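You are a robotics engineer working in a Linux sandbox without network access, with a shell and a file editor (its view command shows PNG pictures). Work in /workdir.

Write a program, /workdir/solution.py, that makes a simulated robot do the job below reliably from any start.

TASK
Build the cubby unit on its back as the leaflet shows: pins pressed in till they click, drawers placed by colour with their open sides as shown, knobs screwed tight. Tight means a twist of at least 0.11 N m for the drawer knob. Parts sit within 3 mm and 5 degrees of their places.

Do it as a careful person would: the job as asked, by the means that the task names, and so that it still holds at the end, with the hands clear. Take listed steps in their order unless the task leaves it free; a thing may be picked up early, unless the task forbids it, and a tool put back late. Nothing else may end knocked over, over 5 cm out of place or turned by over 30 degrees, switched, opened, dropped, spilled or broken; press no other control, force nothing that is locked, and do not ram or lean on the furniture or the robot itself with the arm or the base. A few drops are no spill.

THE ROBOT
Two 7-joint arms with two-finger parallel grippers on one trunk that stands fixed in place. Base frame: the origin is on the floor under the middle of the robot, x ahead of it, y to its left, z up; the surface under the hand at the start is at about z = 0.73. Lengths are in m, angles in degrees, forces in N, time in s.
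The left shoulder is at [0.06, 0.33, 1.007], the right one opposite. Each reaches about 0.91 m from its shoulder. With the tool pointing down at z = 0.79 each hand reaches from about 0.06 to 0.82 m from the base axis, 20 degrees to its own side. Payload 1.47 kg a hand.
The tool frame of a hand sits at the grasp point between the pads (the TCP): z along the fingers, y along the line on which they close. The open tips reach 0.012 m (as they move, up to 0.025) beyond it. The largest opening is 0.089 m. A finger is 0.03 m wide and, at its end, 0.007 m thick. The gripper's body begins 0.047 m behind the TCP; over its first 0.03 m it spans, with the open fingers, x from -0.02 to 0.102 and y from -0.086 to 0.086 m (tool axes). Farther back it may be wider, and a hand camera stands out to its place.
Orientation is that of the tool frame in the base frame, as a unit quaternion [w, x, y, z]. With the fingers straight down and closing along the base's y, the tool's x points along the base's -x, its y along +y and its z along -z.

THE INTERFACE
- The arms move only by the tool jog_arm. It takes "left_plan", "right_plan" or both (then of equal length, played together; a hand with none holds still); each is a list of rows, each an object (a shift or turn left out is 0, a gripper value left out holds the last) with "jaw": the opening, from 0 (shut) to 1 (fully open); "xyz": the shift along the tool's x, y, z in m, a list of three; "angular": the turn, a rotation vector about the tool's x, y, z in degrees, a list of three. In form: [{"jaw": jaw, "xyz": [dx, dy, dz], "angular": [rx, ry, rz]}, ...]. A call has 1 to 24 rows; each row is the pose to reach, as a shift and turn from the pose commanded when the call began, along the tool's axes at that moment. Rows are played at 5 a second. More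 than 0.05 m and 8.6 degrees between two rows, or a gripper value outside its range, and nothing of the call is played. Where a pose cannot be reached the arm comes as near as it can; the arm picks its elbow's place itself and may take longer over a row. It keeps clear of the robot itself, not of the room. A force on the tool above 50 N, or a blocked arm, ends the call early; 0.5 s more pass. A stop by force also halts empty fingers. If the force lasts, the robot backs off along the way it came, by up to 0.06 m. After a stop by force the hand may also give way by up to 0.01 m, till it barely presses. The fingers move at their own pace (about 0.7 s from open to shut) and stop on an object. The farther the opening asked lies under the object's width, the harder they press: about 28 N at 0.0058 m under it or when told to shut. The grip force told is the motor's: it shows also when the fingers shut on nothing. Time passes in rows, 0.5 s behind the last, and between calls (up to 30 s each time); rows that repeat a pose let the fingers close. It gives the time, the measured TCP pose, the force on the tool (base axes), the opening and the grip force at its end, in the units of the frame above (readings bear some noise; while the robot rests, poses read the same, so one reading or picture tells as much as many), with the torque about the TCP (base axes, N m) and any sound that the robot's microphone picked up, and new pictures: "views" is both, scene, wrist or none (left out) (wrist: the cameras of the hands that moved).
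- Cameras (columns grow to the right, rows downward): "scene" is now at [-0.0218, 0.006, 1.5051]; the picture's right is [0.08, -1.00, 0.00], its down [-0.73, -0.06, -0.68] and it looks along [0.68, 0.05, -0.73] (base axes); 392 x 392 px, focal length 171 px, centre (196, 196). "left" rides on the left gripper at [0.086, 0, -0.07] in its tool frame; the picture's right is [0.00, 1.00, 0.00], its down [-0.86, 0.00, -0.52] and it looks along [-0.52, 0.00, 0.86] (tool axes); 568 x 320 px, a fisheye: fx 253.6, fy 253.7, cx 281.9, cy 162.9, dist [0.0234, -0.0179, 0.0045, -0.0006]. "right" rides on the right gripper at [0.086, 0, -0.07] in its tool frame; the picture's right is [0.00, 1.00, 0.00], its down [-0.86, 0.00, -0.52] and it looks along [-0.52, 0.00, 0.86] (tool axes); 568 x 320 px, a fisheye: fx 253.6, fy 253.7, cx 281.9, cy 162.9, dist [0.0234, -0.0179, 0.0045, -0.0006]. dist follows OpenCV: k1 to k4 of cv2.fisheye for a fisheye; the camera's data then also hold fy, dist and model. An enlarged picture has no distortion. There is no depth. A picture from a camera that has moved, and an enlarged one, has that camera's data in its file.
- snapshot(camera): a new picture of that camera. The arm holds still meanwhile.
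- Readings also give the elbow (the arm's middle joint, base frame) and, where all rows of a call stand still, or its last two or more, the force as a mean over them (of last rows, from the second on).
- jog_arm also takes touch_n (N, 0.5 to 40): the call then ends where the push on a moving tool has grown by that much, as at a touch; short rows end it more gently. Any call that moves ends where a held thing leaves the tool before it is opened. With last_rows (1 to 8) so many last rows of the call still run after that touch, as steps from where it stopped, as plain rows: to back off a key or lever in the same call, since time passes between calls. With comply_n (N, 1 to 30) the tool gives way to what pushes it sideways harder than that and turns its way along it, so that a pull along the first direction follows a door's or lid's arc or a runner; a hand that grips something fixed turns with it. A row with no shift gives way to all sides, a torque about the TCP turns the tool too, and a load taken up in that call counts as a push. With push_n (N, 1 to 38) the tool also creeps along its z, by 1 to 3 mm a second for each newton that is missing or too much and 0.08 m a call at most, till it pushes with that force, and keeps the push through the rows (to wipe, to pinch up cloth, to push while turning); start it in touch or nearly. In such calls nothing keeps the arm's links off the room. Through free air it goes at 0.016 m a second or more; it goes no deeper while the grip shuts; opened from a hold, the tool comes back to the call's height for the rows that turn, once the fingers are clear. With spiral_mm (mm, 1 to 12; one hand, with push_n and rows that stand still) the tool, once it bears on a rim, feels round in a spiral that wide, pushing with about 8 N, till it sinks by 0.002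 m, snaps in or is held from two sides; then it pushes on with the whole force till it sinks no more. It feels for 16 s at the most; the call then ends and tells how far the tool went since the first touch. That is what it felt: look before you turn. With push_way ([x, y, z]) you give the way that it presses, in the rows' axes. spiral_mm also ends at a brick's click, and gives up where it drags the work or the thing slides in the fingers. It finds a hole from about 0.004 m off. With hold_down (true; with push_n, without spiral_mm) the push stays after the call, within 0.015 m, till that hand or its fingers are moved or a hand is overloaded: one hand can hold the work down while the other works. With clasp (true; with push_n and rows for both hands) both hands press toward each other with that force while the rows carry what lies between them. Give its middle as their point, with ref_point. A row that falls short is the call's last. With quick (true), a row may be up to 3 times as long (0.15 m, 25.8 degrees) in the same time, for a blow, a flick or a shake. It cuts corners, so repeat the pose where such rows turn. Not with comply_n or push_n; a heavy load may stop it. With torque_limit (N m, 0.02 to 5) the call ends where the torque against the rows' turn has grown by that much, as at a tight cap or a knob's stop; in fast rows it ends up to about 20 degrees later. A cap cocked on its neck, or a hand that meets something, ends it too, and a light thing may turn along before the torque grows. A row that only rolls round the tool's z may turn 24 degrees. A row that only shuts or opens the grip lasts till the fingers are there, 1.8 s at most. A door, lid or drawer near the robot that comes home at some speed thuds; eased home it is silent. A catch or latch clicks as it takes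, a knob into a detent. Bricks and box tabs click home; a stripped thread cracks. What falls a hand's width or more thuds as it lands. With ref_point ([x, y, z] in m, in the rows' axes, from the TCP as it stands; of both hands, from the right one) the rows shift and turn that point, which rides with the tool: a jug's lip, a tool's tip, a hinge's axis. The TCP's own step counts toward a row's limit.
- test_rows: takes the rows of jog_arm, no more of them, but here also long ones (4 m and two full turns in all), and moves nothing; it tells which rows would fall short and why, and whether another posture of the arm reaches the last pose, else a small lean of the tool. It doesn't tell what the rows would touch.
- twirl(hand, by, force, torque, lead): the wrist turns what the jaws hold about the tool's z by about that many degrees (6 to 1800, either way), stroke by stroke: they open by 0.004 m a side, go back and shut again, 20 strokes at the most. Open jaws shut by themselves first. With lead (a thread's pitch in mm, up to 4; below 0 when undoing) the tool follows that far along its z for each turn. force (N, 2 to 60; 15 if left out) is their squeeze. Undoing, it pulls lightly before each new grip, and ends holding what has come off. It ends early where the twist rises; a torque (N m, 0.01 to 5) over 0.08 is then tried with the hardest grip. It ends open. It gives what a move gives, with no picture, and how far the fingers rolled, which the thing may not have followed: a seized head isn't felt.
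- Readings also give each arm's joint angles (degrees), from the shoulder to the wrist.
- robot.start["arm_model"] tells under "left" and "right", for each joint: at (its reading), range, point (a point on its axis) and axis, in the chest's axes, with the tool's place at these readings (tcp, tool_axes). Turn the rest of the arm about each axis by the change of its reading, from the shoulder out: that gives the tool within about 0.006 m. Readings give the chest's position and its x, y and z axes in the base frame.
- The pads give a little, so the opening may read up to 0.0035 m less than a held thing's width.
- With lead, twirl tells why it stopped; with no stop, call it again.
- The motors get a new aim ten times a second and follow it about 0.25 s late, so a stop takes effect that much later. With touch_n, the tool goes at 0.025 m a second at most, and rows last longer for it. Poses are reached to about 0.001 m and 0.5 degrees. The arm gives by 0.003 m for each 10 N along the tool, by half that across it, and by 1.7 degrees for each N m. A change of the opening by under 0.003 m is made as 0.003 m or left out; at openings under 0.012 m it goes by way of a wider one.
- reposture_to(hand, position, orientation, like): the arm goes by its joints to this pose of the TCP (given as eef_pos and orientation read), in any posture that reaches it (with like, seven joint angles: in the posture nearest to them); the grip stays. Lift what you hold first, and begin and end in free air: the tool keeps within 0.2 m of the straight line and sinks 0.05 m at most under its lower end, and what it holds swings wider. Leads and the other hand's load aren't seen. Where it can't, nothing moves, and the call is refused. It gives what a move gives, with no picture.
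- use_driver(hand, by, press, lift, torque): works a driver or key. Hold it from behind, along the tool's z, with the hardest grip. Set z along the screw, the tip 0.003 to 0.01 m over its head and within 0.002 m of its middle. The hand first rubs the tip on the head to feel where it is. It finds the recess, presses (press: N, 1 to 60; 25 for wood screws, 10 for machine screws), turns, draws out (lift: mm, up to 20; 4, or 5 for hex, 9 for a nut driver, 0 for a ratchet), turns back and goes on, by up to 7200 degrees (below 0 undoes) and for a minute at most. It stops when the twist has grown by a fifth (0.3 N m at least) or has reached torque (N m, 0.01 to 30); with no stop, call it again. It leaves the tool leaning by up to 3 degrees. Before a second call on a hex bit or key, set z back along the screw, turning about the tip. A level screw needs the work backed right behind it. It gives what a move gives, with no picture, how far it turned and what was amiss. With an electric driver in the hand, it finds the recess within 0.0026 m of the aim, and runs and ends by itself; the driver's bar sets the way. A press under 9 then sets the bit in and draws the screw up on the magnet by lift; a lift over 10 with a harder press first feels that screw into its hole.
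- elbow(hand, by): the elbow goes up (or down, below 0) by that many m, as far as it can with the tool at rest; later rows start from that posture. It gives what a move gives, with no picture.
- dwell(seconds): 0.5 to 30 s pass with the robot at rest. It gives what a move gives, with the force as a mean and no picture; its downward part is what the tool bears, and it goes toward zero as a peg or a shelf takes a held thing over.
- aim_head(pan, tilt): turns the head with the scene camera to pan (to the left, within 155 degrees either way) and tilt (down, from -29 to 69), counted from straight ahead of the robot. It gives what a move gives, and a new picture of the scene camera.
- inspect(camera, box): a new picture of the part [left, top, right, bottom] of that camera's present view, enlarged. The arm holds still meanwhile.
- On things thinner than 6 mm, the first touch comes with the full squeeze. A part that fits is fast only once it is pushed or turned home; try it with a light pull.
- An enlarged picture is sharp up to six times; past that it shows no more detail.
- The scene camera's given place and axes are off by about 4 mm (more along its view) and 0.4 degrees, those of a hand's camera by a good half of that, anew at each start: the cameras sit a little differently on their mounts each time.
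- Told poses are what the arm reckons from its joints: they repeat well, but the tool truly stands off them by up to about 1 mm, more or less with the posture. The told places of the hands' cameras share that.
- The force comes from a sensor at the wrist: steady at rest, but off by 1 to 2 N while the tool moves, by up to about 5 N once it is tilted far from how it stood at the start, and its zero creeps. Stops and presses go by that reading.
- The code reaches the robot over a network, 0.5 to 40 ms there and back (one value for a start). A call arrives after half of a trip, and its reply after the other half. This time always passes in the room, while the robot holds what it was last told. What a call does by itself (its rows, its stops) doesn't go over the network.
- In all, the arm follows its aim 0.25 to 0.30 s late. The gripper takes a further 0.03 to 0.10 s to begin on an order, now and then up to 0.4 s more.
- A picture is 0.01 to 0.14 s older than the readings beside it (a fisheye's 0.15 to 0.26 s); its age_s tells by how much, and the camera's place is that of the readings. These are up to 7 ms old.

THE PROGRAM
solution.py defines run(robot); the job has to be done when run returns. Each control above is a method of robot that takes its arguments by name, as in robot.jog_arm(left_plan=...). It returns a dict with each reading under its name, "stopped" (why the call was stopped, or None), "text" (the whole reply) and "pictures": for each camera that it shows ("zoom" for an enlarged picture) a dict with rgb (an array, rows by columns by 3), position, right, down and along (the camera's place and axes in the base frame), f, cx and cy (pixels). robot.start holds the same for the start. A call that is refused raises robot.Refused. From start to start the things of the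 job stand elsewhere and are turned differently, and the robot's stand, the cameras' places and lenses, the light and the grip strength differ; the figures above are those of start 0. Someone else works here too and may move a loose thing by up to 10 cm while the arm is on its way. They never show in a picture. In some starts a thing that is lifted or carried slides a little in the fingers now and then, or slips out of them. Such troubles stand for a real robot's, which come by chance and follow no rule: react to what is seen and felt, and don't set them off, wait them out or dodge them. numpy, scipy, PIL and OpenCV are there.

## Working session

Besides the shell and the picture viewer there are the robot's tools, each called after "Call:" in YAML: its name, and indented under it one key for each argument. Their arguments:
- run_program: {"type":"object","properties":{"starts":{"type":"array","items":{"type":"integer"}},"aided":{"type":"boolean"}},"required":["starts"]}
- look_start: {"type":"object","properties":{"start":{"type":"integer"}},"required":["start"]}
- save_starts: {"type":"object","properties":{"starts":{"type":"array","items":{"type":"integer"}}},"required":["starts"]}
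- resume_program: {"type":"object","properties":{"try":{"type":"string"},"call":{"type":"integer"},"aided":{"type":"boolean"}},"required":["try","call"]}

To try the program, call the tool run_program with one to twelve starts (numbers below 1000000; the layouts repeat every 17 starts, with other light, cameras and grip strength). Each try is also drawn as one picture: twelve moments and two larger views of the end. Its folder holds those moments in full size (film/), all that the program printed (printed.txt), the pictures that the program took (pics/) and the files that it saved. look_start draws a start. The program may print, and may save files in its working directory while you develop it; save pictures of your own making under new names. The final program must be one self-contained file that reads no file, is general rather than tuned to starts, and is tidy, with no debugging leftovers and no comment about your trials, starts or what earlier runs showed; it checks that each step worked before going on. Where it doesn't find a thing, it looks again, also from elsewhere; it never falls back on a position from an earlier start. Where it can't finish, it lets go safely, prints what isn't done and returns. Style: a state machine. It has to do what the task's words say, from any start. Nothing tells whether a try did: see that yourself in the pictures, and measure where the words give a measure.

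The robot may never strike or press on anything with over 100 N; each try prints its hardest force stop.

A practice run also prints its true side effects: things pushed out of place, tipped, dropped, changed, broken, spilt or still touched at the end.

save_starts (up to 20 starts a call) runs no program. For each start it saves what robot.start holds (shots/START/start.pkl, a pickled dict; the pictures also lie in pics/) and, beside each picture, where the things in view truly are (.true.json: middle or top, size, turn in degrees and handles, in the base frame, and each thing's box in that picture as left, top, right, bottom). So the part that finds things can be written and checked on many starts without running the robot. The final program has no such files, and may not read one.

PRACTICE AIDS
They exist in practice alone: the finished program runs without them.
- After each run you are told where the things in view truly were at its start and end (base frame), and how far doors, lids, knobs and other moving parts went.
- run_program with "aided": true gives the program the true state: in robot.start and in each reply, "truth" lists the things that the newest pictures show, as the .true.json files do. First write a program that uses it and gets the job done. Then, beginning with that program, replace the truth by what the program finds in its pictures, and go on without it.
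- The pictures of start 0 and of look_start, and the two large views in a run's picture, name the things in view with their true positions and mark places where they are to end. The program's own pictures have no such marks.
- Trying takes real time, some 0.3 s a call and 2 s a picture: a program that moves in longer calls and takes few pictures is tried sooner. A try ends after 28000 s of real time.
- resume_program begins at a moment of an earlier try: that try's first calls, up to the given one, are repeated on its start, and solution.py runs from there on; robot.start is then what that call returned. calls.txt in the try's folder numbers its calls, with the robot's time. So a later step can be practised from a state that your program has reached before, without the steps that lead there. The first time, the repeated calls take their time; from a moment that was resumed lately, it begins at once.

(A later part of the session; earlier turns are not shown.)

Call:
run_program:
  starts: [84,85,86,87,88,89,90,91,92,93,94,95]
  aided: true

```text
start 84: the program ran to its end; ended at 2039 s after 1068 calls; force stops 0; side effects: none; picture: runs/037_start84/film.png
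truly, at the start (base frame, m): side panel middle [0.44, 0.32, 0.781], turned 0.0 degrees; side panel middle [0.5, 0.32, 0.781], turned 0.0 degrees; shelf board middle [0.56, 0.35, 0.777], turned -90.0 degrees; shelf board middle [0.62, 0.35, 0.777], turned -90.0 degrees; shelf board middle [0.68, 0.35, 0.777], turned -90.0 degrees; divider middle [0.43, 0.145, 0.781], turned 0.0 degrees; divider middle [0.43, 0.05, 0.781], turned 0.0 degrees; divider middle [0.43, -0.045, 0.781], turned 0.0 degrees; small red drawer middle [0.715, -0.285, 0.786], turned 30.0 degrees; small yellow drawer middle [0.576, -0.284, 0.786], turned -34.0 degrees; small blue drawer middle [0.67, -0.165, 0.786], turned -100.0 degrees; small green drawer middle [0.58, -0.165, 0.786], turned -82.0 degrees; drawer knob middle [0.495, -0.145, 0.753], turned -90.0 degrees; locking pin middle [0.397, -0.101, 0.766], turned 69.0 degrees; drawer knob middle [0.495, -0.201, 0.753], turned -90.0 degrees; locking pin middle [0.374, -0.174, 0.766], turned 92.0 degrees
truly, at the end (base frame, m): side panel middle [0.589, -0.049, 0.785], turned 90.0 degrees; side panel middle [0.59, 0.151, 0.785], turned 90.0 degrees; shelf board middle [0.654, 0.051, 0.789], turned 90.0 degrees; shelf board middle [0.525, 0.051, 0.789], turned -90.0 degrees; shelf board middle [0.589, 0.051, 0.789], turned -90.0 degrees; divider middle [0.622, 0.084, 0.785], turned 90.0 degrees; divider middle [0.622, 0.017, 0.785], turned 90.0 degrees; divider middle [0.557, 0.018, 0.785], turned -90.0 degrees; small red drawer middle [0.621, 0.117, 0.798], turned -90.0 degrees; small yellow drawer middle [0.621, 0.05, 0.798], turned -90.0 degrees; small blue drawer middle [0.622, -0.017, 0.798], turned -91.0 degrees; small green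 drawer middle [0.557, -0.015, 0.798], turned -90.0 degrees; drawer knob middle [0.621, 0.05, 0.845], turned -86.0 degrees; locking pin middle [0.654, 0.151, 0.812], turned 129.0 degrees; drawer knob middle [0.557, -0.015, 0.845], turned -29.0 degrees; locking pin middle [0.653, -0.049, 0.812], turned -27.0 degrees
done 20 troubles 10

start 85: the program ran to its end; ended at 2095 s after 1086 calls; force stops 0; side effects: none; picture: runs/037_start85/film.png
truly, at the start (base frame, m): side panel middle [0.44, 0.27, 0.781], turned 0.0 degrees; side panel middle [0.5, 0.27, 0.781], turned 0.0 degrees; shelf board middle [0.56, 0.3, 0.777], turned -90.0 degrees; shelf board middle [0.62, 0.3, 0.777], turned -90.0 degrees; shelf board middle [0.68, 0.3, 0.777], turned -90.0 degrees; divider middle [0.43, 0.095, 0.781], turned 0.0 degrees; divider middle [0.43, 0.0, 0.781], turned 0.0 degrees; divider middle [0.43, -0.095, 0.781], turned 0.0 degrees; small red drawer middle [0.805, -0.258, 0.756], turned 91.0 degrees; small yellow drawer middle [0.58, -0.305, 0.786], turned -95.0 degrees; small blue drawer middle [0.627, -0.192, 0.786], turned 92.0 degrees; small green drawer middle [0.553, -0.22, 0.786], turned -68.0 degrees; drawer knob middle [0.495, -0.195, 0.753], turned -90.0 degrees; locking pin middle [0.443, -0.156, 0.766], turned -131.0 degrees; drawer knob middle [0.495, -0.251, 0.753], turned -90.0 degrees; locking pin middle [0.399, -0.24, 0.766], turned -117.0 degrees
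truly, at the end (base frame, m): side panel middle [0.589, 0.101, 0.785], turned -90.0 degrees; side panel middle [0.59, -0.1, 0.785], turned 90.0 degrees; shelf board middle [0.654, 0.001, 0.789], turned 90.0 degrees; shelf board middle [0.526, 0.0, 0.789], turned 90.0 degrees; shelf board middle [0.589, 0.0, 0.789], turned 90.0 degrees; divider middle [0.622, -0.033, 0.785], turned -90.0 degrees; divider middle [0.557, -0.033, 0.785], turned 90.0 degrees; divider middle [0.622, 0.034, 0.785], turned -90.0 degrees; small red drawer middle [0.621, 0.067, 0.798], turned -90.0 degrees; small yellow drawer middle [0.622, 0.0, 0.798], turned -89.0 degrees; small blue drawer middle [0.622, -0.067, 0.798], turned -89.0 degrees; small green drawer middle [0.557, -0.066, 0.798], turned -89.0 degrees; drawer knob middle [0.621, 0.067, 0.845], turned -89.0 degrees; locking pin middle [0.653, 0.101, 0.812], turned -130.0 degrees; drawer knob middle [0.622, 0.0, 0.845], turned -88.0 degrees; locking pin middle [0.525, 0.1, 0.812], turned -86.0 degrees
done 20 troubles 6

start 86: the program ran to its end; ended at 1981 s after 1012 calls; force stops 0; side effects: none; picture: runs/037_start86/film.png
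truly, at the start (base frame, m): side panel middle [0.39, 0.22, 0.781], turned 0.0 degrees; side panel middle [0.45, 0.22, 0.781], turned 0.0 degrees; shelf board middle [0.51, 0.25, 0.777], turned -90.0 degrees; shelf board middle [0.57, 0.25, 0.777], turned -90.0 degrees; shelf board middle [0.63, 0.25, 0.777], turned -90.0 degrees; divider middle [0.38, 0.045, 0.781], turned 0.0 degrees; divider middle [0.38, -0.05, 0.781], turned 0.0 degrees; divider middle [0.38, -0.145, 0.781], turned 0.0 degrees; small red drawer middle [0.657, -0.341, 0.786], turned -72.0 degrees; small yellow drawer middle [0.53, -0.355, 0.786], turned -95.0 degrees; small blue drawer middle [0.62, -0.265, 0.786], turned -100.0 degrees; small green drawer middle [0.536, -0.246, 0.786], turned -109.0 degrees; drawer knob middle [0.414, -0.243, 0.753], turned -16.0 degrees; locking pin middle [0.36, -0.233, 0.763], turned 78.0 degrees; drawer knob middle [0.409, -0.307, 0.753], turned -5.0 degrees; locking pin middle [0.314, -0.279, 0.766], turned 24.0 degrees
truly, at the end (base frame, m): side panel middle [0.54, -0.15, 0.785], turned -90.0 degrees; side panel middle [0.541, 0.051, 0.785], turned -90.0 degrees; shelf board middle [0.476, -0.049, 0.789], turned -90.0 degrees; shelf board middle [0.605, -0.05, 0.789], turned -90.0 degrees; shelf board middle [0.54, -0.049, 0.789], turned 90.0 degrees; divider middle [0.508, -0.082, 0.785], turned 90.0 degrees; divider middle [0.573, -0.016, 0.785], turned 90.0 degrees; divider middle [0.572, -0.083, 0.785], turned -90.0 degrees; small red drawer middle [0.573, 0.017, 0.798], turned -89.0 degrees; small yellow drawer middle [0.572, -0.05, 0.798], turned -91.0 degrees; small blue drawer middle [0.572, -0.116, 0.798], turned -90.0 degrees; small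 green drawer middle [0.508, -0.115, 0.798], turned -89.0 degrees; drawer knob middle [0.572, -0.05, 0.845], turned 75.0 degrees; locking pin middle [0.476, -0.149, 0.812], turned 169.0 degrees; drawer knob middle [0.573, 0.017, 0.845], turned -63.0 degrees; locking pin middle [0.605, 0.051, 0.812], turned 113.0 degrees
done 20 troubles 9

start 87: the program ran to its end; ended at 3726 s after 2580 calls; force stops 0; side effects: cubby pin2 on the floor; picture: runs/037_start87/film.png
truly, at the start (base frame, m): side panel middle [0.44, 0.27, 0.781], turned 0.0 degrees; side panel middle [0.5, 0.27, 0.781], turned 0.0 degrees; shelf board middle [0.56, 0.3, 0.777], turned -90.0 degrees; shelf board middle [0.62, 0.3, 0.777], turned -90.0 degrees; shelf board middle [0.68, 0.3, 0.777], turned -90.0 degrees; divider middle [0.43, 0.095, 0.781], turned 0.0 degrees; divider middle [0.43, 0.0, 0.781], turned 0.0 degrees; divider middle [0.43, -0.095, 0.781], turned 0.0 degrees; small red drawer middle [0.712, -0.313, 0.786], turned -153.0 degrees; small yellow drawer middle [0.623, -0.355, 0.786], turned -95.0 degrees; small blue drawer middle [0.682, -0.203, 0.786], turned 171.0 degrees; small green drawer middle [0.594, -0.248, 0.786], turned 83.0 degrees; drawer knob middle [0.495, -0.195, 0.753], turned -90.0 degrees; locking pin middle [0.418, -0.159, 0.766], turned -5.0 degrees; drawer knob middle [0.495, -0.251, 0.753], turned -90.0 degrees; locking pin middle [0.455, -0.25, 0.766], turned 37.0 degrees
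truly, at the end (base frame, m): side panel middle [0.591, -0.099, 0.785], turned 90.0 degrees; side panel middle [0.591, 0.101, 0.785], turned 90.0 degrees; shelf board middle [0.527, 0.001, 0.789], turned 90.0 degrees; shelf board middle [0.591, 0.001, 0.789], turned -90.0 degrees; shelf board middle [0.655, 0.001, 0.789], turned -90.0 degrees; divider middle [0.43, 0.095, 0.781], turned 0.0 degrees; divider middle [0.43, 0.0, 0.781], turned 0.0 degrees; divider middle [0.43, -0.095, 0.781], turned 0.0 degrees; small red drawer middle [0.712, -0.313, 0.786], turned -153.0 degrees; small yellow drawer middle [0.623, -0.355, 0.786], turned -95.0 degrees; small blue drawer middle [0.682, -0.203, 0.786], turned 171.0 degrees; small green drawer middle [0.594, -0.248, 0.786], turned 83.0 degrees; drawer knob middle [0.495, -0.195, 0.753], turned -90.0 degrees; locking pin middle [0.655, -0.099, 0.812], turned -96.0 degrees; drawer knob middle [0.495, -0.251, 0.753], turned -90.0 degrees; locking pin middle [0.527, 0.101, 0.812], turned 36.0 degrees
done 8 troubles 18

start 88: the program ran to its end; ended at 3662 s after 2452 calls; force stops 1, the hardest at 50 N; side effects: none; picture: runs/037_start88/film.png
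truly, at the start (base frame, m): side panel middle [0.44, 0.22, 0.781], turned 0.0 degrees; side panel middle [0.5, 0.22, 0.781], turned 0.0 degrees; shelf board middle [0.56, 0.25, 0.777], turned -90.0 degrees; shelf board middle [0.62, 0.25, 0.777], turned -90.0 degrees; shelf board middle [0.68, 0.25, 0.777], turned -90.0 degrees; divider middle [0.43, 0.045, 0.781], turned 0.0 degrees; divider middle [0.43, -0.05, 0.781], turned 0.0 degrees; divider middle [0.43, -0.145, 0.781], turned 0.0 degrees; small red drawer middle [0.694, -0.385, 0.786], turned 94.0 degrees; small yellow drawer middle [0.58, -0.355, 0.786], turned -95.0 degrees; small blue drawer middle [0.653, -0.261, 0.786], turned -21.0 degrees; small green drawer middle [0.551, -0.269, 0.786], turned -172.0 degrees; drawer knob middle [0.495, -0.245, 0.753], turned -90.0 degrees; locking pin middle [0.385, -0.165, 0.766], turned 123.0 degrees; drawer knob middle [0.473, -0.302, 0.753], turned 162.0 degrees; locking pin middle [0.396, -0.309, 0.766], turned -47.0 degrees
truly, at the end (base frame, m): side panel middle [0.59, -0.15, 0.785], turned -90.0 degrees; side panel middle [0.59, 0.05, 0.785], turned -90.0 degrees; shelf board middle [0.59, -0.05, 0.789], turned 90.0 degrees; shelf board middle [0.654, -0.05, 0.789], turned 90.0 degrees; shelf board middle [0.766, -0.051, 0.736], turned -90.0 degrees; divider middle [0.43, 0.045, 0.781], turned 0.0 degrees; divider middle [0.43, -0.05, 0.781], turned 0.0 degrees; divider middle [0.43, -0.145, 0.781], turned 0.0 degrees; small red drawer middle [0.472, 0.13, 0.786], turned 180.0 degrees; small yellow drawer middle [0.58, -0.355, 0.786], turned -95.0 degrees; small blue drawer middle [0.653, -0.261, 0.786], turned -21.0 degrees; small green drawer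 middle [0.551, -0.269, 0.786], turned -172.0 degrees; drawer knob middle [0.495, -0.245, 0.753], turned -90.0 degrees; locking pin middle [0.385, -0.165, 0.766], turned 123.0 degrees; drawer knob middle [0.473, -0.302, 0.753], turned 162.0 degrees; locking pin middle [0.396, -0.309, 0.766], turned -47.0 degrees
done 4 troubles 18

start 89: the program ran to its end; ended at 2410 s after 1253 calls; force stops 0; side effects: none; picture: runs/037_start89/film.png
truly, at the start (base frame, m): side panel middle [0.39, 0.27, 0.781], turned 0.0 degrees; side panel middle [0.45, 0.27, 0.781], turned 0.0 degrees; shelf board middle [0.51, 0.3, 0.777], turned -90.0 degrees; shelf board middle [0.57, 0.3, 0.777], turned -90.0 degrees; shelf board middle [0.63, 0.3, 0.777], turned -90.0 degrees; divider middle [0.38, 0.095, 0.781], turned 0.0 degrees; divider middle [0.38, 0.0, 0.781], turned 0.0 degrees; divider middle [0.38, -0.095, 0.781], turned 0.0 degrees; small red drawer middle [0.612, -0.342, 0.786], turned -13.0 degrees; small yellow drawer middle [0.53, -0.305, 0.786], turned -95.0 degrees; small blue drawer middle [0.601, -0.199, 0.786], turned 20.0 degrees; small green drawer middle [0.506, -0.2, 0.786], turned 110.0 degrees; drawer knob middle [0.417, -0.203, 0.753], turned 107.0 degrees; locking pin middle [0.305, -0.226, 0.754], turned -83.0 degrees; drawer knob middle [0.445, -0.251, 0.753], turned -90.0 degrees; locking pin middle [0.339, -0.248, 0.766], turned 178.0 degrees
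truly, at the end (base frame, m): side panel middle [0.541, 0.101, 0.785], turned 90.0 degrees; side panel middle [0.54, -0.099, 0.785], turned -90.0 degrees; shelf board middle [0.54, 0.001, 0.789], turned 90.0 degrees; shelf board middle [0.605, 0.0, 0.789], turned -90.0 degrees; shelf board middle [0.476, 0.001, 0.789], turned -90.0 degrees; divider middle [0.572, -0.033, 0.785], turned 89.0 degrees; divider middle [0.508, -0.032, 0.785], turned -91.0 degrees; divider middle [0.573, 0.033, 0.785], turned -91.0 degrees; small red drawer middle [0.573, 0.067, 0.798], turned -91.0 degrees; small yellow drawer middle [0.572, 0.0, 0.798], turned -90.0 degrees; small blue drawer middle [0.572, -0.066, 0.798], turned -92.0 degrees; small green drawer middle [0.508, -0.066, 0.798], turned -89.0 degrees; drawer knob middle [0.573, 0.067, 0.845], turned -170.0 degrees; locking pin middle [0.604, -0.1, 0.812], turned 157.0 degrees; drawer knob middle [0.508, -0.066, 0.845], turned 120.0 degrees; locking pin middle [0.477, 0.101, 0.812], turned 177.0 degrees
done 20 troubles 13

start 90: the program ran to its end; ended at 3558 s after 2161 calls; force stops 4, the hardest at 67 N; side effects: none; picture: runs/037_start90/film.png
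truly, at the start (base frame, m): side panel middle [0.34, 0.32, 0.781], turned 0.0 degrees; side panel middle [0.4, 0.32, 0.781], turned 0.0 degrees; shelf board middle [0.46, 0.35, 0.777], turned -90.0 degrees; shelf board middle [0.52, 0.35, 0.777], turned -90.0 degrees; shelf board middle [0.58, 0.35, 0.777], turned -90.0 degrees; divider middle [0.33, 0.145, 0.781], turned 0.0 degrees; divider middle [0.33, 0.05, 0.781], turned 0.0 degrees; divider middle [0.33, -0.045, 0.781], turned 0.0 degrees; small red drawer middle [0.565, -0.276, 0.786], turned 99.0 degrees; small yellow drawer middle [0.482, -0.265, 0.786], turned -107.0 degrees; small blue drawer middle [0.595, -0.156, 0.786], turned -72.0 degrees; small green drawer middle [0.484, -0.136, 0.786], turned 147.0 degrees; drawer knob middle [0.42, -0.14, 0.753], turned -114.0 degrees; locking pin middle [0.291, -0.162, 0.766], turned 17.0 degrees; drawer knob middle [0.382, -0.196, 0.753], turned 50.0 degrees; locking pin middle [0.33, -0.193, 0.77], turned -90.0 degrees
truly, at the end (base frame, m): side panel middle [0.489, -0.05, 0.785], turned 90.0 degrees; side panel middle [0.49, 0.15, 0.785], turned 90.0 degrees; shelf board middle [0.425, 0.05, 0.789], turned 90.0 degrees; shelf board middle [0.489, 0.05, 0.789], turned -90.0 degrees; shelf board middle [0.553, 0.05, 0.789], turned 90.0 degrees; divider middle [0.521, 0.017, 0.785], turned 90.0 degrees; divider middle [0.522, 0.084, 0.785], turned 89.0 degrees; divider middle [0.457, 0.017, 0.785], turned 90.0 degrees; small red drawer middle [0.522, 0.117, 0.798], turned -91.0 degrees; small yellow drawer middle [0.521, 0.05, 0.798], turned -91.0 degrees; small blue drawer middle [0.521, -0.017, 0.798], turned -91.0 degrees; small green drawer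 middle [0.457, -0.017, 0.798], turned -90.0 degrees; drawer knob middle [0.615, -0.239, 0.753], turned -15.0 degrees; locking pin middle [0.554, 0.15, 0.812], turned 107.0 degrees; drawer knob middle [0.521, -0.017, 0.845], turned 79.0 degrees; locking pin middle [0.425, -0.05, 0.812], turned 109.0 degrees
done 19 troubles 32

start 91: the program ran to its end; ended at 2362 s after 1270 calls; force stops 0; side effects: none; picture: runs/037_start91/film.png
truly, at the start (base frame, m): side panel middle [0.34, 0.17, 0.781], turned 0.0 degrees; side panel middle [0.4, 0.17, 0.781], turned 0.0 degrees; shelf board middle [0.46, 0.2, 0.777], turned -90.0 degrees; shelf board middle [0.52, 0.2, 0.777], turned -90.0 degrees; shelf board middle [0.58, 0.2, 0.777], turned -90.0 degrees; divider middle [0.33, -0.005, 0.781], turned 0.0 degrees; divider middle [0.33, -0.1, 0.781], turned 0.0 degrees; divider middle [0.33, -0.195, 0.781], turned 0.0 degrees; small red drawer middle [0.607, -0.401, 0.786], turned -56.0 degrees; small yellow drawer middle [0.48, -0.405, 0.786], turned -95.0 degrees; small blue drawer middle [0.57, -0.315, 0.786], turned -100.0 degrees; small green drawer middle [0.499, -0.305, 0.786], turned 83.0 degrees; drawer knob middle [0.42, -0.271, 0.753], turned -26.0 degrees; locking pin middle [0.294, -0.245, 0.766], turned -58.0 degrees; drawer knob middle [0.421, -0.373, 0.753], turned 2.0 degrees; locking pin middle [0.281, -0.365, 0.766], turned -91.0 degrees
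truly, at the end (base frame, m): side panel middle [0.49, 0.001, 0.785], turned 90.0 degrees; side panel middle [0.49, -0.199, 0.785], turned -90.0 degrees; shelf board middle [0.49, -0.099, 0.789], turned 90.0 degrees; shelf board middle [0.554, -0.099, 0.789], turned -90.0 degrees; shelf board middle [0.426, -0.099, 0.789], turned 90.0 degrees; divider middle [0.522, -0.066, 0.785], turned 90.0 degrees; divider middle [0.458, -0.132, 0.785], turned -90.0 degrees; divider middle [0.522, -0.133, 0.785], turned 90.0 degrees; small red drawer middle [0.522, -0.033, 0.798], turned -89.0 degrees; small yellow drawer middle [0.522, -0.1, 0.798], turned -90.0 degrees; small blue drawer middle [0.522, -0.166, 0.798], turned -90.0 degrees; small green drawer middle [0.458, -0.166, 0.798], turned -89.0 degrees; drawer knob middle [0.522, -0.1, 0.845], turned 153.0 degrees; locking pin middle [0.554, 0.001, 0.812], turned -58.0 degrees; drawer knob middle [0.522, -0.033, 0.845], turned -145.0 degrees; locking pin middle [0.426, 0.001, 0.812], turned 0.0 degrees
done 20 troubles 11

start 92: the program ran to its end; ended at 3915 s after 2670 calls; force stops 0; side effects: none; picture: runs/037_start92/film.png
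truly, at the start (base frame, m): side panel middle [0.29, 0.27, 0.781], turned 0.0 degrees; side panel middle [0.35, 0.27, 0.781], turned 0.0 degrees; shelf board middle [0.41, 0.3, 0.777], turned -90.0 degrees; shelf board middle [0.47, 0.3, 0.777], turned -90.0 degrees; shelf board middle [0.53, 0.3, 0.777], turned -90.0 degrees; divider middle [0.28, 0.095, 0.781], turned 0.0 degrees; divider middle [0.28, 0.0, 0.781], turned 0.0 degrees; divider middle [0.28, -0.095, 0.781], turned 0.0 degrees; small red drawer middle [0.556, -0.326, 0.786], turned 20.0 degrees; small yellow drawer middle [0.43, -0.305, 0.786], turned -95.0 degrees; small blue drawer middle [0.537, -0.198, 0.786], turned 82.0 degrees; small green drawer middle [0.43, -0.215, 0.786], turned -82.0 degrees; drawer knob middle [0.374, -0.153, 0.753], turned -12.0 degrees; locking pin middle [0.28, -0.161, 0.766], turned 176.0 degrees; drawer knob middle [0.366, -0.236, 0.753], turned 56.0 degrees; locking pin middle [0.209, -0.236, 0.745], turned -80.0 degrees
truly, at the end (base frame, m): side panel middle [0.441, 0.101, 0.785], turned 90.0 degrees; side panel middle [0.441, -0.099, 0.785], turned 90.0 degrees; shelf board middle [0.441, 0.001, 0.789], turned 90.0 degrees; shelf board middle [0.505, 0.001, 0.789], turned 90.0 degrees; shelf board middle [0.377, 0.001, 0.789], turned 90.0 degrees; divider middle [0.28, 0.095, 0.781], turned 0.0 degrees; divider middle [0.28, 0.0, 0.781], turned 0.0 degrees; divider middle [0.28, -0.095, 0.781], turned 0.0 degrees; small red drawer middle [0.556, -0.326, 0.786], turned 20.0 degrees; small yellow drawer middle [0.43, -0.305, 0.786], turned -95.0 degrees; small blue drawer middle [0.537, -0.198, 0.786], turned 82.0 degrees; small green drawer middle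 [0.43, -0.215, 0.786], turned -82.0 degrees; drawer knob middle [0.349, -0.171, 0.753], turned -78.0 degrees; locking pin middle [0.41, -0.12, 0.759], turned 126.0 degrees; drawer knob middle [0.366, -0.236, 0.753], turned 56.0 degrees; locking pin middle [0.377, 0.101, 0.812], turned 66.0 degrees
done 8 troubles 20

start 93: the program ran to its end; ended at 2285 s after 1220 calls; force stops 0; side effects: none; picture: runs/037_start93/film.png
truly, at the start (base frame, m): side panel middle [0.34, 0.32, 0.781], turned 0.0 degrees; side panel middle [0.4, 0.32, 0.781], turned 0.0 degrees; shelf board middle [0.46, 0.35, 0.777], turned -90.0 degrees; shelf board middle [0.52, 0.35, 0.777], turned -90.0 degrees; shelf board middle [0.58, 0.35, 0.777], turned -90.0 degrees; divider middle [0.33, 0.145, 0.781], turned 0.0 degrees; divider middle [0.33, 0.05, 0.781], turned 0.0 degrees; divider middle [0.33, -0.045, 0.781], turned 0.0 degrees; small red drawer middle [0.699, -0.239, 0.756], turned 132.0 degrees; small yellow drawer middle [0.538, -0.304, 0.786], turned 65.0 degrees; small blue drawer middle [0.57, -0.165, 0.786], turned -100.0 degrees; small green drawer middle [0.491, -0.123, 0.786], turned 35.0 degrees; drawer knob middle [0.392, -0.127, 0.753], turned -4.0 degrees; locking pin middle [0.345, -0.122, 0.766], turned 92.0 degrees; drawer knob middle [0.445, -0.196, 0.753], turned -21.0 degrees; locking pin middle [0.283, -0.176, 0.766], turned 119.0 degrees
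truly, at the end (base frame, m): side panel middle [0.49, 0.151, 0.785], turned -90.0 degrees; side panel middle [0.49, -0.05, 0.785], turned 90.0 degrees; shelf board middle [0.554, 0.051, 0.789], turned -90.0 degrees; shelf board middle [0.426, 0.051, 0.789], turned -90.0 degrees; shelf board middle [0.49, 0.051, 0.789], turned 90.0 degrees; divider middle [0.458, 0.017, 0.785], turned 90.0 degrees; divider middle [0.522, 0.084, 0.785], turned 90.0 degrees; divider middle [0.522, 0.017, 0.785], turned 90.0 degrees; small red drawer middle [0.522, 0.117, 0.798], turned -88.0 degrees; small yellow drawer middle [0.522, 0.05, 0.798], turned -89.0 degrees; small blue drawer middle [0.522, -0.016, 0.798], turned -90.0 degrees; small green drawer middle [0.458, -0.016, 0.798], turned -89.0 degrees; drawer knob middle [0.522, 0.117, 0.845], turned -1.0 degrees; locking pin middle [0.554, -0.05, 0.812], turned 92.0 degrees; drawer knob middle [0.522, -0.016, 0.845], turned -22.0 degrees; locking pin middle [0.554, 0.151, 0.812], turned 118.0 degrees
done 20 troubles 11

start 94: the program ran to its end; ended at 1859 s after 915 calls; force stops 0; side effects: none; picture: runs/037_start94/film.png
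truly, at the start (base frame, m): side panel middle [0.34, 0.17, 0.781], turned 0.0 degrees; side panel middle [0.4, 0.17, 0.781], turned 0.0 degrees; shelf board middle [0.46, 0.2, 0.777], turned -90.0 degrees; shelf board middle [0.52, 0.2, 0.777], turned -90.0 degrees; shelf board middle [0.58, 0.2, 0.777], turned -90.0 degrees; divider middle [0.33, -0.005, 0.781], turned 0.0 degrees; divider middle [0.33, -0.1, 0.781], turned 0.0 degrees; divider middle [0.33, -0.195, 0.781], turned 0.0 degrees; small red drawer middle [0.584, -0.435, 0.786], turned 150.0 degrees; small yellow drawer middle [0.479, -0.477, 0.786], turned -66.0 degrees; small blue drawer middle [0.57, -0.315, 0.786], turned -100.0 degrees; small green drawer middle [0.48, -0.315, 0.786], turned -82.0 degrees; drawer knob middle [0.395, -0.295, 0.753], turned -90.0 degrees; locking pin middle [0.302, -0.265, 0.766], turned -56.0 degrees; drawer knob middle [0.395, -0.351, 0.753], turned -90.0 degrees; locking pin middle [0.271, -0.353, 0.766], turned 10.0 degrees
truly, at the end (base frame, m): side panel middle [0.49, -0.199, 0.785], turned -90.0 degrees; side panel middle [0.491, 0.001, 0.785], turned 90.0 degrees; shelf board middle [0.427, -0.099, 0.789], turned 90.0 degrees; shelf board middle [0.555, -0.099, 0.789], turned -90.0 degrees; shelf board middle [0.49, -0.099, 0.789], turned 90.0 degrees; divider middle [0.523, -0.066, 0.785], turned 90.0 degrees; divider middle [0.458, -0.133, 0.785], turned -91.0 degrees; divider middle [0.523, -0.133, 0.785], turned -91.0 degrees; small red drawer middle [0.523, -0.033, 0.798], turned -90.0 degrees; small yellow drawer middle [0.523, -0.099, 0.798], turned -91.0 degrees; small blue drawer middle [0.522, -0.166, 0.798], turned -92.0 degrees; small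 green drawer middle [0.458, -0.165, 0.798], turned -90.0 degrees; drawer knob middle [0.522, -0.166, 0.845], turned -91.0 degrees; locking pin middle [0.427, 0.001, 0.812], turned 5.0 degrees; drawer knob middle [0.523, -0.099, 0.845], turned -91.0 degrees; locking pin middle [0.554, -0.2, 0.812], turned 160.0 degrees
done 20 troubles 6

start 95: the program ran to its end; ended at 2092 s after 1412 calls; force stops 0; side effects: none; picture: runs/037_start95/film.png
truly, at the start (base frame, m): side panel middle [0.44, 0.22, 0.781], turned 0.0 degrees; side panel middle [0.5, 0.22, 0.781], turned 0.0 degrees; shelf board middle [0.56, 0.25, 0.777], turned -90.0 degrees; shelf board middle [0.62, 0.25, 0.777], turned -90.0 degrees; shelf board middle [0.68, 0.25, 0.777], turned -90.0 degrees; divider middle [0.43, 0.045, 0.781], turned 0.0 degrees; divider middle [0.43, -0.05, 0.781], turned 0.0 degrees; divider middle [0.43, -0.145, 0.781], turned 0.0 degrees; small red drawer middle [0.677, -0.384, 0.786], turned 18.0 degrees; small yellow drawer middle [0.562, -0.394, 0.786], turned 83.0 degrees; small blue drawer middle [0.706, -0.232, 0.786], turned 16.0 degrees; small green drawer middle [0.549, -0.257, 0.786], turned 177.0 degrees; drawer knob middle [0.469, -0.163, 0.753], turned -62.0 degrees; locking pin middle [0.399, -0.153, 0.766], turned -155.0 degrees; drawer knob middle [0.47, -0.32, 0.753], turned -93.0 degrees; locking pin middle [0.408, -0.287, 0.766], turned 24.0 degrees
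truly, at the end (base frame, m): side panel middle [0.59, -0.149, 0.785], turned -90.0 degrees; side panel middle [0.591, 0.051, 0.785], turned 90.0 degrees; shelf board middle [0.526, -0.048, 0.789], turned 90.0 degrees; shelf board middle [0.655, -0.049, 0.789], turned 90.0 degrees; shelf board middle [0.59, -0.049, 0.789], turned -90.0 degrees; divider middle [0.43, 0.045, 0.781], turned 0.0 degrees; divider middle [0.43, -0.05, 0.781], turned 0.0 degrees; divider middle [0.43, -0.145, 0.781], turned 0.0 degrees; small red drawer middle [0.677, -0.384, 0.786], turned 18.0 degrees; small yellow drawer middle [0.562, -0.394, 0.786], turned 83.0 degrees; small blue drawer middle [0.706, -0.232, 0.786], turned 16.0 degrees; small green drawer middle [0.549, -0.257, 0.786], turned 177.0 degrees; drawer knob middle [0.461, -0.145, 0.753], turned -81.0 degrees; locking pin middle [0.654, -0.149, 0.812], turned -155.0 degrees; drawer knob middle [0.47, -0.32, 0.753], turned -93.0 degrees; locking pin middle [0.527, 0.051, 0.812], turned 16.0 degrees
done 8 troubles 19
```

```bash
cd /workdir; for s in 84 85 86 87 88 89 90 91 92 93 94 95; do echo "== $s: $(grep -c INJECTED runs/037_start$s/log.txt) injected"; grep '!!\|PUSH' runs/037_start$s/log.txt | grep -v "stopped: dropped" | cut -c1-130 | awk '{t=$1; $1=""; if ($0==p) n++; else {if (n) print "   x" n+1; print t, $0; n=0}; p=$0} END {if (n) print "   x" n+1}'; done
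```

```text
== 84: 6 injected
200.5  !! FIT: the left hand was stopped: stopped in row 14 (left hand): the held thing left the tool; the commanded pose is now t
246.8  !! FIT: the left hand fell short
425.5  !! PICK: the left hand was stopped: stopped in row 3 (left hand): the held thing left the tool; the commanded pose is now t
769.8  !! FIT: the right arm cannot get there
2038.5  !! The cubby unit is built.
== 85: 5 injected
1045.1  !! CHOOSE: there is no yellow drawer that a hand can take
2095.2  !! The cubby unit is built.
== 86: 5 injected
699.4  !! FIT: the divider is held otherwise than planned
722.1  !! HAND_OVER: the right arm cannot get there
974.7  !! CHOOSE: there is no blue drawer that a hand can take
   x2
1981.3  !! The cubby unit is built.
== 87: 2 injected
810.8  !! CHOOSE: there is no locking pin that a hand can take
954.7  !! PICK: the locking pin is not where it was
1222.7  !! CHOOSE: there is no locking pin that a hand can take
   x3
1707.6  !! PICK: the locking pin is not where it was
1977.5  !! CHOOSE: there is no locking pin that a hand can take
2129.0  !! PICK: the locking pin is not where it was
2401.1  !! CHOOSE: there is no locking pin that a hand can take
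2551.6  !! PICK: the locking pin is not where it was
2821.8  !! CHOOSE: there is no locking pin that a hand can take
2973.9  !! PICK: the locking pin is not where it was
3245.5  !! CHOOSE: there is no locking pin that a hand can take
   x3
3720.3  !! PICK: the locking pin is not where it was
3725.8  !! Not done: locking pin, divider, divider, divider, green drawer, blue drawer, yellow drawer, red drawer, knob, knob, knob
== 88: 3 injected
446.2  !! CHOOSE: there is no shelf board that a hand can take
490.1  PUSH shelf board [164.1 274.3 -17.7] y90 t119.0 left [133.2 135.7 23.1] y-90 t160.0 > [133.4 241.4 23.1] y-90 t160.0 14.1
546.7  PUSH shelf board [201. 366.2 -14.1] y-98 t96.9 left [183.1 545.7 13.9] y82 t160.0 > [163.1 405.1 13.9] y82 t160.0 46.5 c
615.4  !! PICK: the fingers missed the shelf board
662.6  PUSH shelf board [217.3 260.2 -18. ] y88 t90.0 left [180. 408.8 5.8] y-92 t160.0 > [175.4 294.9 5.8] y-92 t160.0 48.7
712.9  PUSH shelf board [212.6 152.6 -18. ] y88 t90.0 left [175. 301.2 5.8] y-92 t160.0 > [170.6 187.3 5.9] y-92 t160.0 51.5
996.2  !! CHOOSE: there is no shelf board that a hand can take
   x4
1625.3  PUSH shelf board [212.8 47.5 -18. ] y89 t90.0 left [173.2 223.4 5.9] y89 t160.0 > [170.2 81.4 5.9] y89 t160.0 49.3 cp
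1911.0  !! CHOOSE: there is no shelf board that a hand can take
   x4
2549.3  PUSH shelf board [211.7 -58.3 -18. ] y-91 t90.0 right [ 175.2 -203.2 5.9] y-1 t160.0 > [ 175.6 -160.9 5.9] y-1 t160.0
2826.8  !! CHOOSE: there is no shelf board that a hand can take
   x2
3051.8  PUSH shelf board [211.6 -20.7 -18. ] y89 t90.0 left [169.7 126.7 5.9] y-91 t160.0 > [169. 52.7 5.9] y-91 t160.0 52.9
3101.6  PUSH shelf board [210.7 -87.9 -18. ] y-90 t90.0 right [167.3 59.1 5.8] y90 t160.0 > [167.4 -54.9 5.8] y90 t160.0 49.1
3109.2  !! SHOVE: the right hand fell short
3111.6  PUSH shelf board [210.7 -87.9 -18. ] y-90 t90.0 right [167.3 59.1 5.8] y-90 t160.0 > [167.4 -54.9 5.8] y-90 t160.0 49.
3251.6  PUSH shelf board [ 211.1 -196.2 -18. ] y90 t90.0 right [ 168. -343.3 5.9] y90 t160.0 > [ 167.9 -269.3 5.9] y90 t160
3327.5  PUSH shelf board [ 210.6 -127.9 -18. ] y90 t90.0 right [167.1 19. 5.9] y0 t160.0 > [167.2 -55. 5.9] y0 t160.0 50.6
3384.6  PUSH shelf board [ 211.1 -185.3 -18. ] y90 t90.0 right [ 168. -360.4 5.9] y-90 t160.0 > [ 167.9 -258.4 5.9] y-90 t1
3429.6  PUSH shelf board [ 210.3 -117.9 -17.9] y-90 t90.0 right [ 175.4 -265. 7.4] y-90 t180.0 > [ 175.3 -221. 7.4] y-90 t
3471.3  PUSH shelf board [210.2 -82.3 -17.9] y-90 t90.0 right [ 174.9 -237.5 5.9] y90 t160.0 > [ 175. -155.2 5.9] y90 t160.0
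3526.6  PUSH shelf board [210. -13.3 -18. ] y90 t90.0 right [ 174.9 -168.6 5.9] y-90 t160.0 > [ 174.9 -116.3 5.9] y-90 t160.
3582.1  PUSH shelf board [208.8 27.3 -18. ] y-90 t90.0 left [165.4 174.3 5.9] y0 t160.0 > [165.4 130.3 5.9] y0 t160.0 51.3 cpu
3630.6  !! CHOOSE: there is no shelf board that a hand can take
   x2
3661.9  !! Not done: shelf board, locking pin, locking pin, locking pin, locking pin, divider, divider, divider, green drawer, blue
== 89: 3 injected
714.9  !! CHOOSE: there is no divider that a hand can take
1672.6  !! CHOOSE: there is no knob that a hand can take
   x9
2409.9  !! The cubby unit is built.
== 90: 9 injected
1179.5  !! PICK: the left hand fell short
2008.1  !! CHOOSE: there is no knob that a hand can take
2067.0  PUSH knob [ -18.4 -148.9 -11.9] y-180 t180.0 right [ 15.6 -157.2 17.9] y0 t160.0 > [ -98.4 -157.3 18. ] y0 t160.0 -1.
2137.6  PUSH knob [ -21.4 -148. -11.9] y-180 t180.0 right [ 40.6 -156.3 17.9] y-90 t160.0 > [-101.4 -156.4 18. ] y-90 t160.0
2230.5  !! FIT: the left hand was stopped: stopped in row 2 (left hand): the force on the tool passed its limit at 58 N (the readin
2233.4  !! FIT: the left hand was stopped: stopped in row 2 (left hand): the force on the tool passed its limit at 60 N (the readin
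2239.5  !! SET_DOWN: the left hand was stopped: stopped in row 4 (left hand): the force on the tool passed its limit at 50 N (the r
2245.2  !! SET_DOWN: the left hand was stopped: stopped in row 4 (left hand): the force on the tool passed its limit at 67 N (the r
2553.6  !! CHOOSE: there is no knob that a hand can take
   x2
2696.7  PUSH knob [-121.7 -147.1 -11.9] y-180 t180.0 right [-148.2 -132.7 15. ] y135 t160.0 > [ -74.3 -205.8 15. ] y135 t160.0
2771.5  PUSH knob [ -48.9 -219.1 -11.9] y-180 t180.0 right [ -76.5 -191.6 19.4] y-45 t180.0 > [ 4.5 -271.8 19.4] y-45 t180.0
2846.4  PUSH knob [ 24.5 -289.7 -11.9] y-180 t180.0 right [ -37.5 -289.9 19.5] y-90 t180.0 > [ 104.5 -289.3 19.4] y-90 t180.0
2923.1  !! PICK: the knob is not where it was
   x15
3558.1  !! Not done: knob.
== 91: 8 injected
792.6  !! FIT: the divider does not go in
1919.2  !! PICK: the knob is not where it was
1971.1  !! PICK: the fingers met something on their way
2362.2  !! The cubby unit is built.
== 92: 5 injected
948.6  !! CHOOSE: there is no locking pin that a hand can take
   x15
3915.0  !! Not done: locking pin, divider, divider, divider, green drawer, blue drawer, yellow drawer, red drawer, knob, knob, knob
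== 93: 8 injected
269.7  !! PICK: the left hand was stopped: stopped in row 3 (left hand): the held thing left the tool; the commanded pose is now t
374.0  !! PICK: the right hand was stopped: stopped in row 3 (right hand): the held thing left the tool; the commanded pose is now
1147.5  !! PICK: the green drawer is not where it was
2284.6  !! The cubby unit is built.
== 94: 6 injected
1858.6  !! The cubby unit is built.
== 95: 3 injected
681.5  !! CHOOSE: there is no locking pin that a hand can take
737.4  !! PICK: the fingers met something on their way
787.9  PUSH locking pin [ -92.6 -143.2 -1.8] y15 t80.4 right [-129. -136.6 14. ] y150 t160.0 > [ -90.9 -158.6 14. ] y150 t1
799.1  !! SHOVE: the fingers met something on their way
836.4  PUSH locking pin [ -93.6 -142.8 -1.7] y26 t79.8 right [ -93.4 -176. 21. ] y-64 t160.0 > [-112.5 -136.4 21. ] y-64 t1
933.5  !! CHOOSE: there is no locking pin that a hand can take
   x13
2091.7  !! Not done: locking pin, divider, divider, divider, green drawer, blue drawer, yellow drawer, red drawer, knob, knob, knob
```

```bash
cd /workdir && grep -n "" runs/037_start88/log.txt | sed -n 85,175p | grep -v reposture | cut -c1-200
```

```text
85: 373.6 RECOVER #243
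86: 373.6 SURVEY #243
87: 390.4   confirm shelf board [58, 59, 60, 61] True 0.34>0.68 d [-5.6 -0.8 -0.1] rot 0.0 [-34.2 300.3  57.9] y-90 t0.0 ERR[-0.1  0.   0. ] ty-90.0 tt0
88: 390.4   update [58, 59, 60, 61] [ 84.7 294.7  20. ] y0 t0.0 cpu 1 missing {}
89: 390.4   update [58, 59, 60, 61] [ 84.7 294.7  20. ] y0 t0.0 cpu 2 missing {}
90: 390.4     + shelf board 0.62 [162.7 275.9 -17.2] y-90 t119.1 ERR[-0.9 -0.2  0.9] ty-90.0 tt120
92: 414.0   update [62, 63, 64, 65] [-0.  0. 60.] y0 t0.0 cpu 0 missing {}
93: 414.0 STEP 3 shelf board left [-34.2 300.3  57.9] y-90 t0.0 lean 0 roll 99 g [  0.    0.  -15.1] w12 FIT 0.0 cpu 0.2
94: 414.0 PICK #271
95: 417.2   confirm shelf board [66] True 0.75>0.76 d [-0.1  0.1  0. ] rot 0.0 [-34.3 300.4  57.9] y-90 t0.0 ERR[-0.2  0.1  0. ] ty-90.0 tt0
96: 424.8   leg FIT [ 0.  0. 70.] y90 t0.0 0.0
97: 424.8 FIT #280
98: 434.9   align [-1.8  0.7] 0.07 aside [-0.6 -0.7 -1.1] eye [-216. -219.  284.]
99: 434.9   confirm shelf board [67, 68] True 0.49>0.56 d [ 0.3  2.  -0.5] rot 0.1 [  1.9   0.9 170. ] y90 t0.2 ERR[0.3 0.1 0.1] ty90.0 tt0
100: 446.2   align [ 1.1 -0. ] 0.10 aside [ 0.9 -0.9 -0.6] eye [-213. -219.  285.]
101: 446.2   confirm shelf board [69, 70] True 0.67>0.67 d [0.1 0.  0.2] rot 0.1 [ 0.1  0.  70.2] y90 t0.1 ERR[0.8 0.3 0.3] ty90.0 tt0
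102: 446.2 !! CHOOSE: there is no shelf board that a hand can take
103: 446.2 RECOVER #294
104: 450.5 SURVEY #296
105: 467.2   update [71, 72, 73, 74] [133.6 274.9  20. ] y0 t0.0 cpu 0 missing {}
106: 467.2   update [71, 72, 73, 74] [133.6 274.9  20. ] y0 t0.0 cpu 3 missing {}
107: 467.2     + shelf board 0.63 [164.1 274.3 -17.7] y90 t119.0 ERR[-1.1 -0.8  0.3] ty-90.0 tt120
109: 490.1   update [75, 76, 77, 78] [ 0.  0. 60.] y0 t0.0 cpu 0 missing {}
110: 490.1 PUSH shelf board [164.1 274.3 -17.7] y90 t119.0 left [133.2 135.7  23.1] y-90 t160.0 > [133.4 241.4  23.1] y-90 t160.0 14.1 cpu 1.3
111: 490.1 SHOVE #325
112: 506.8 SURVEY #333
114: 523.5   update [79, 80, 81, 82] [133.7 380.1  20. ] y0 t0.0 cpu 0 missing {}
115: 523.5   update [79, 80, 81, 82] [133.7 380.1  20. ] y0 t0.0 cpu 3 missing {}
116: 523.5     + shelf board 0.68 [201.  366.2 -14.1] y-98 t96.9 ERR[ 0.4 -0.   0.2] ty-98.0 tt99
118: 546.7   update [83, 84, 85, 86] [ 0.  0. 60.] y0 t0.0 cpu 1 missing {}
119: 546.7 PUSH shelf board [201.  366.2 -14.1] y-98 t96.9 left [183.1 545.7  13.9] y82 t160.0 > [163.1 405.1  13.9] y82 t160.0 46.5 cpu 0.2
120: 546.7 SHOVE #363
121: 564.1 SURVEY #371
122: 583.1   update [87, 88, 89, 90] [146.6 230.6  20. ] y0 t0.0 cpu 0 missing {}
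123: 583.1   update [87, 88, 89, 90] [146.6 230.6  20. ] y0 t0.0 cpu 3 missing {}
124: 583.1     + shelf board 0.60 [187.5 261.7  -6. ] y-98 t90.0 ERR[1.3 0.3 2.1] ty-98.0 tt101
125: 604.2   update [91, 92, 93, 94] [ 0.  0. 60.] y0 t0.0 cpu 0 missing {}
126: 604.2 STEP 4 shelf board left [187.5 261.7  -6. ] y-98 t90.0 lean 0 roll 86 g [-64.  -14.3 -35. ] w70 HAND_OVER 11.8 cpu 1.3
127: 604.2 PICK #398
128: 609.4   confirm shelf board [95] True 0.59>0.59 d [-0.4  0.1 -0. ] rot 0.1 [187.1 261.8  -6. ] y-98 t90.0 ERR[0.9 0.3 2.1] ty-98.0 tt101
129: 615.4    #405 jog_arm {} stopped in row 1 (left hand): the force on the tool passed its limit at 50 N (the readings are from after the stop) [] tcp [162.1 329.9  12.6] w0.0
130: 615.4 !! PICK: the fingers missed the shelf board
131: 615.4 RECOVER #405
132: 618.1 SURVEY #407
133: 637.0   update [96, 97, 98, 99] [152.4 266.5  20. ] y0 t0.0 cpu 0 missing {}
134: 637.0   update [96, 97, 98, 99] [152.4 266.5  20. ] y0 t0.0 cpu 4 missing {}
135: 637.0     + shelf board 0.72 [217.3 260.2 -18. ] y88 t90.0 ERR[-0.2 -0.7  0.1] ty-92.0 tt90
137: 662.6   update [100, 101, 102, 103] [ 0.  0. 60.] y0 t0.0 cpu 0 missing {}
138: 662.6 PUSH shelf board [217.3 260.2 -18. ] y88 t90.0 left [180.  408.8   5.8] y-92 t160.0 > [175.4 294.9   5.8] y-92 t160.0 48.7 cpu 0.4
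139: 662.6 SHOVE #436
140: 680.5 SURVEY #444
142: 691.1   update [104, 105] [177.7 147.7  20. ] y0 t0.0 cpu 0 missing {}
143: 691.1   update [104, 105] [177.7 147.7  20. ] y0 t0.0 cpu 1 missing {}
144: 691.1     + shelf board 0.69 [212.6 152.6 -18. ] y88 t90.0 ERR[-1.3 -1.3  0.1] ty-92.0 tt90
146: 712.9   update [106, 107, 108, 109] [ 0.  0. 60.] y0 t0.0 cpu 0 missing {}
147: 712.9 PUSH shelf board [212.6 152.6 -18. ] y88 t90.0 left [175.  301.2   5.8] y-92 t160.0 > [170.6 187.3   5.9] y-92 t160.0 51.5 cpu 0.5
148: 712.9 SHOVE #468
149: 732.3 SURVEY #476
150: 746.0   update [110, 111] [173.2  40.1  20. ] y0 t0.0 cpu 1 missing {'shelf board': 1}
151: 754.1   update [112, 113] [130.   0.  20.] y0 t0.0 cpu 1 missing {'shelf board': 1}
152: 771.2   update [114, 115, 116, 117] [130. 300.  20.] y0 t0.0 cpu 3 missing {'shelf board': 1}
154: 794.8   update [118, 119, 120, 121] [-100.    0.   20.] y0 t0.0 cpu 2 missing {'shelf board': 1}
156: 816.8   update [122, 123, 124, 125] [-30. 290.  20.] y0 t0.0 cpu 1 missing {'shelf board': 1}
158: 837.2   update [126, 127, 128, 129] [  90. -290.   20.] y0 t0.0 cpu 2 missing {'shelf board': 1}
159: 855.0   update [130, 131, 132, 133] [-160. -200.   20.] y0 t0.0 cpu 3 missing {'shelf board': 1}
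161: 877.2   update [134, 135, 136, 137] [-170.  300.   20.] y0 t0.0 cpu 1 missing {'shelf board': 1}
162: 894.5   update [138, 139, 140, 141] [-130. -290.   20.] y0 t0.0 cpu 3 missing {'shelf board': 1}
164: 918.0   update [142, 143, 144, 145] [ 130. -440.   20.] y0 t0.0 cpu 1 missing {'shelf board': 1}
166: 937.9   update [146, 147, 148, 149] [  0. 500.  20.] y0 t0.0 cpu 1 missing {'shelf board': 1}
168: 957.1   update [150, 151, 152, 153] [-140. -400.   20.] y0 t0.0 cpu 2 missing {'shelf board': 1}
170: 977.5   update [154, 155, 156, 157] [   0. -580.   20.] y0 t0.0 cpu 1 missing {'shelf board': 1}
171: 996.2   update [158, 159, 160, 161] [ 0.  0. 60.] y0 t0.0 cpu 1 missing {'shelf board': 1}
172: 996.2 !! CHOOSE: there is no shelf board that a hand can take
173: 996.2 RECOVER #659
174: 996.2 SURVEY #659
```

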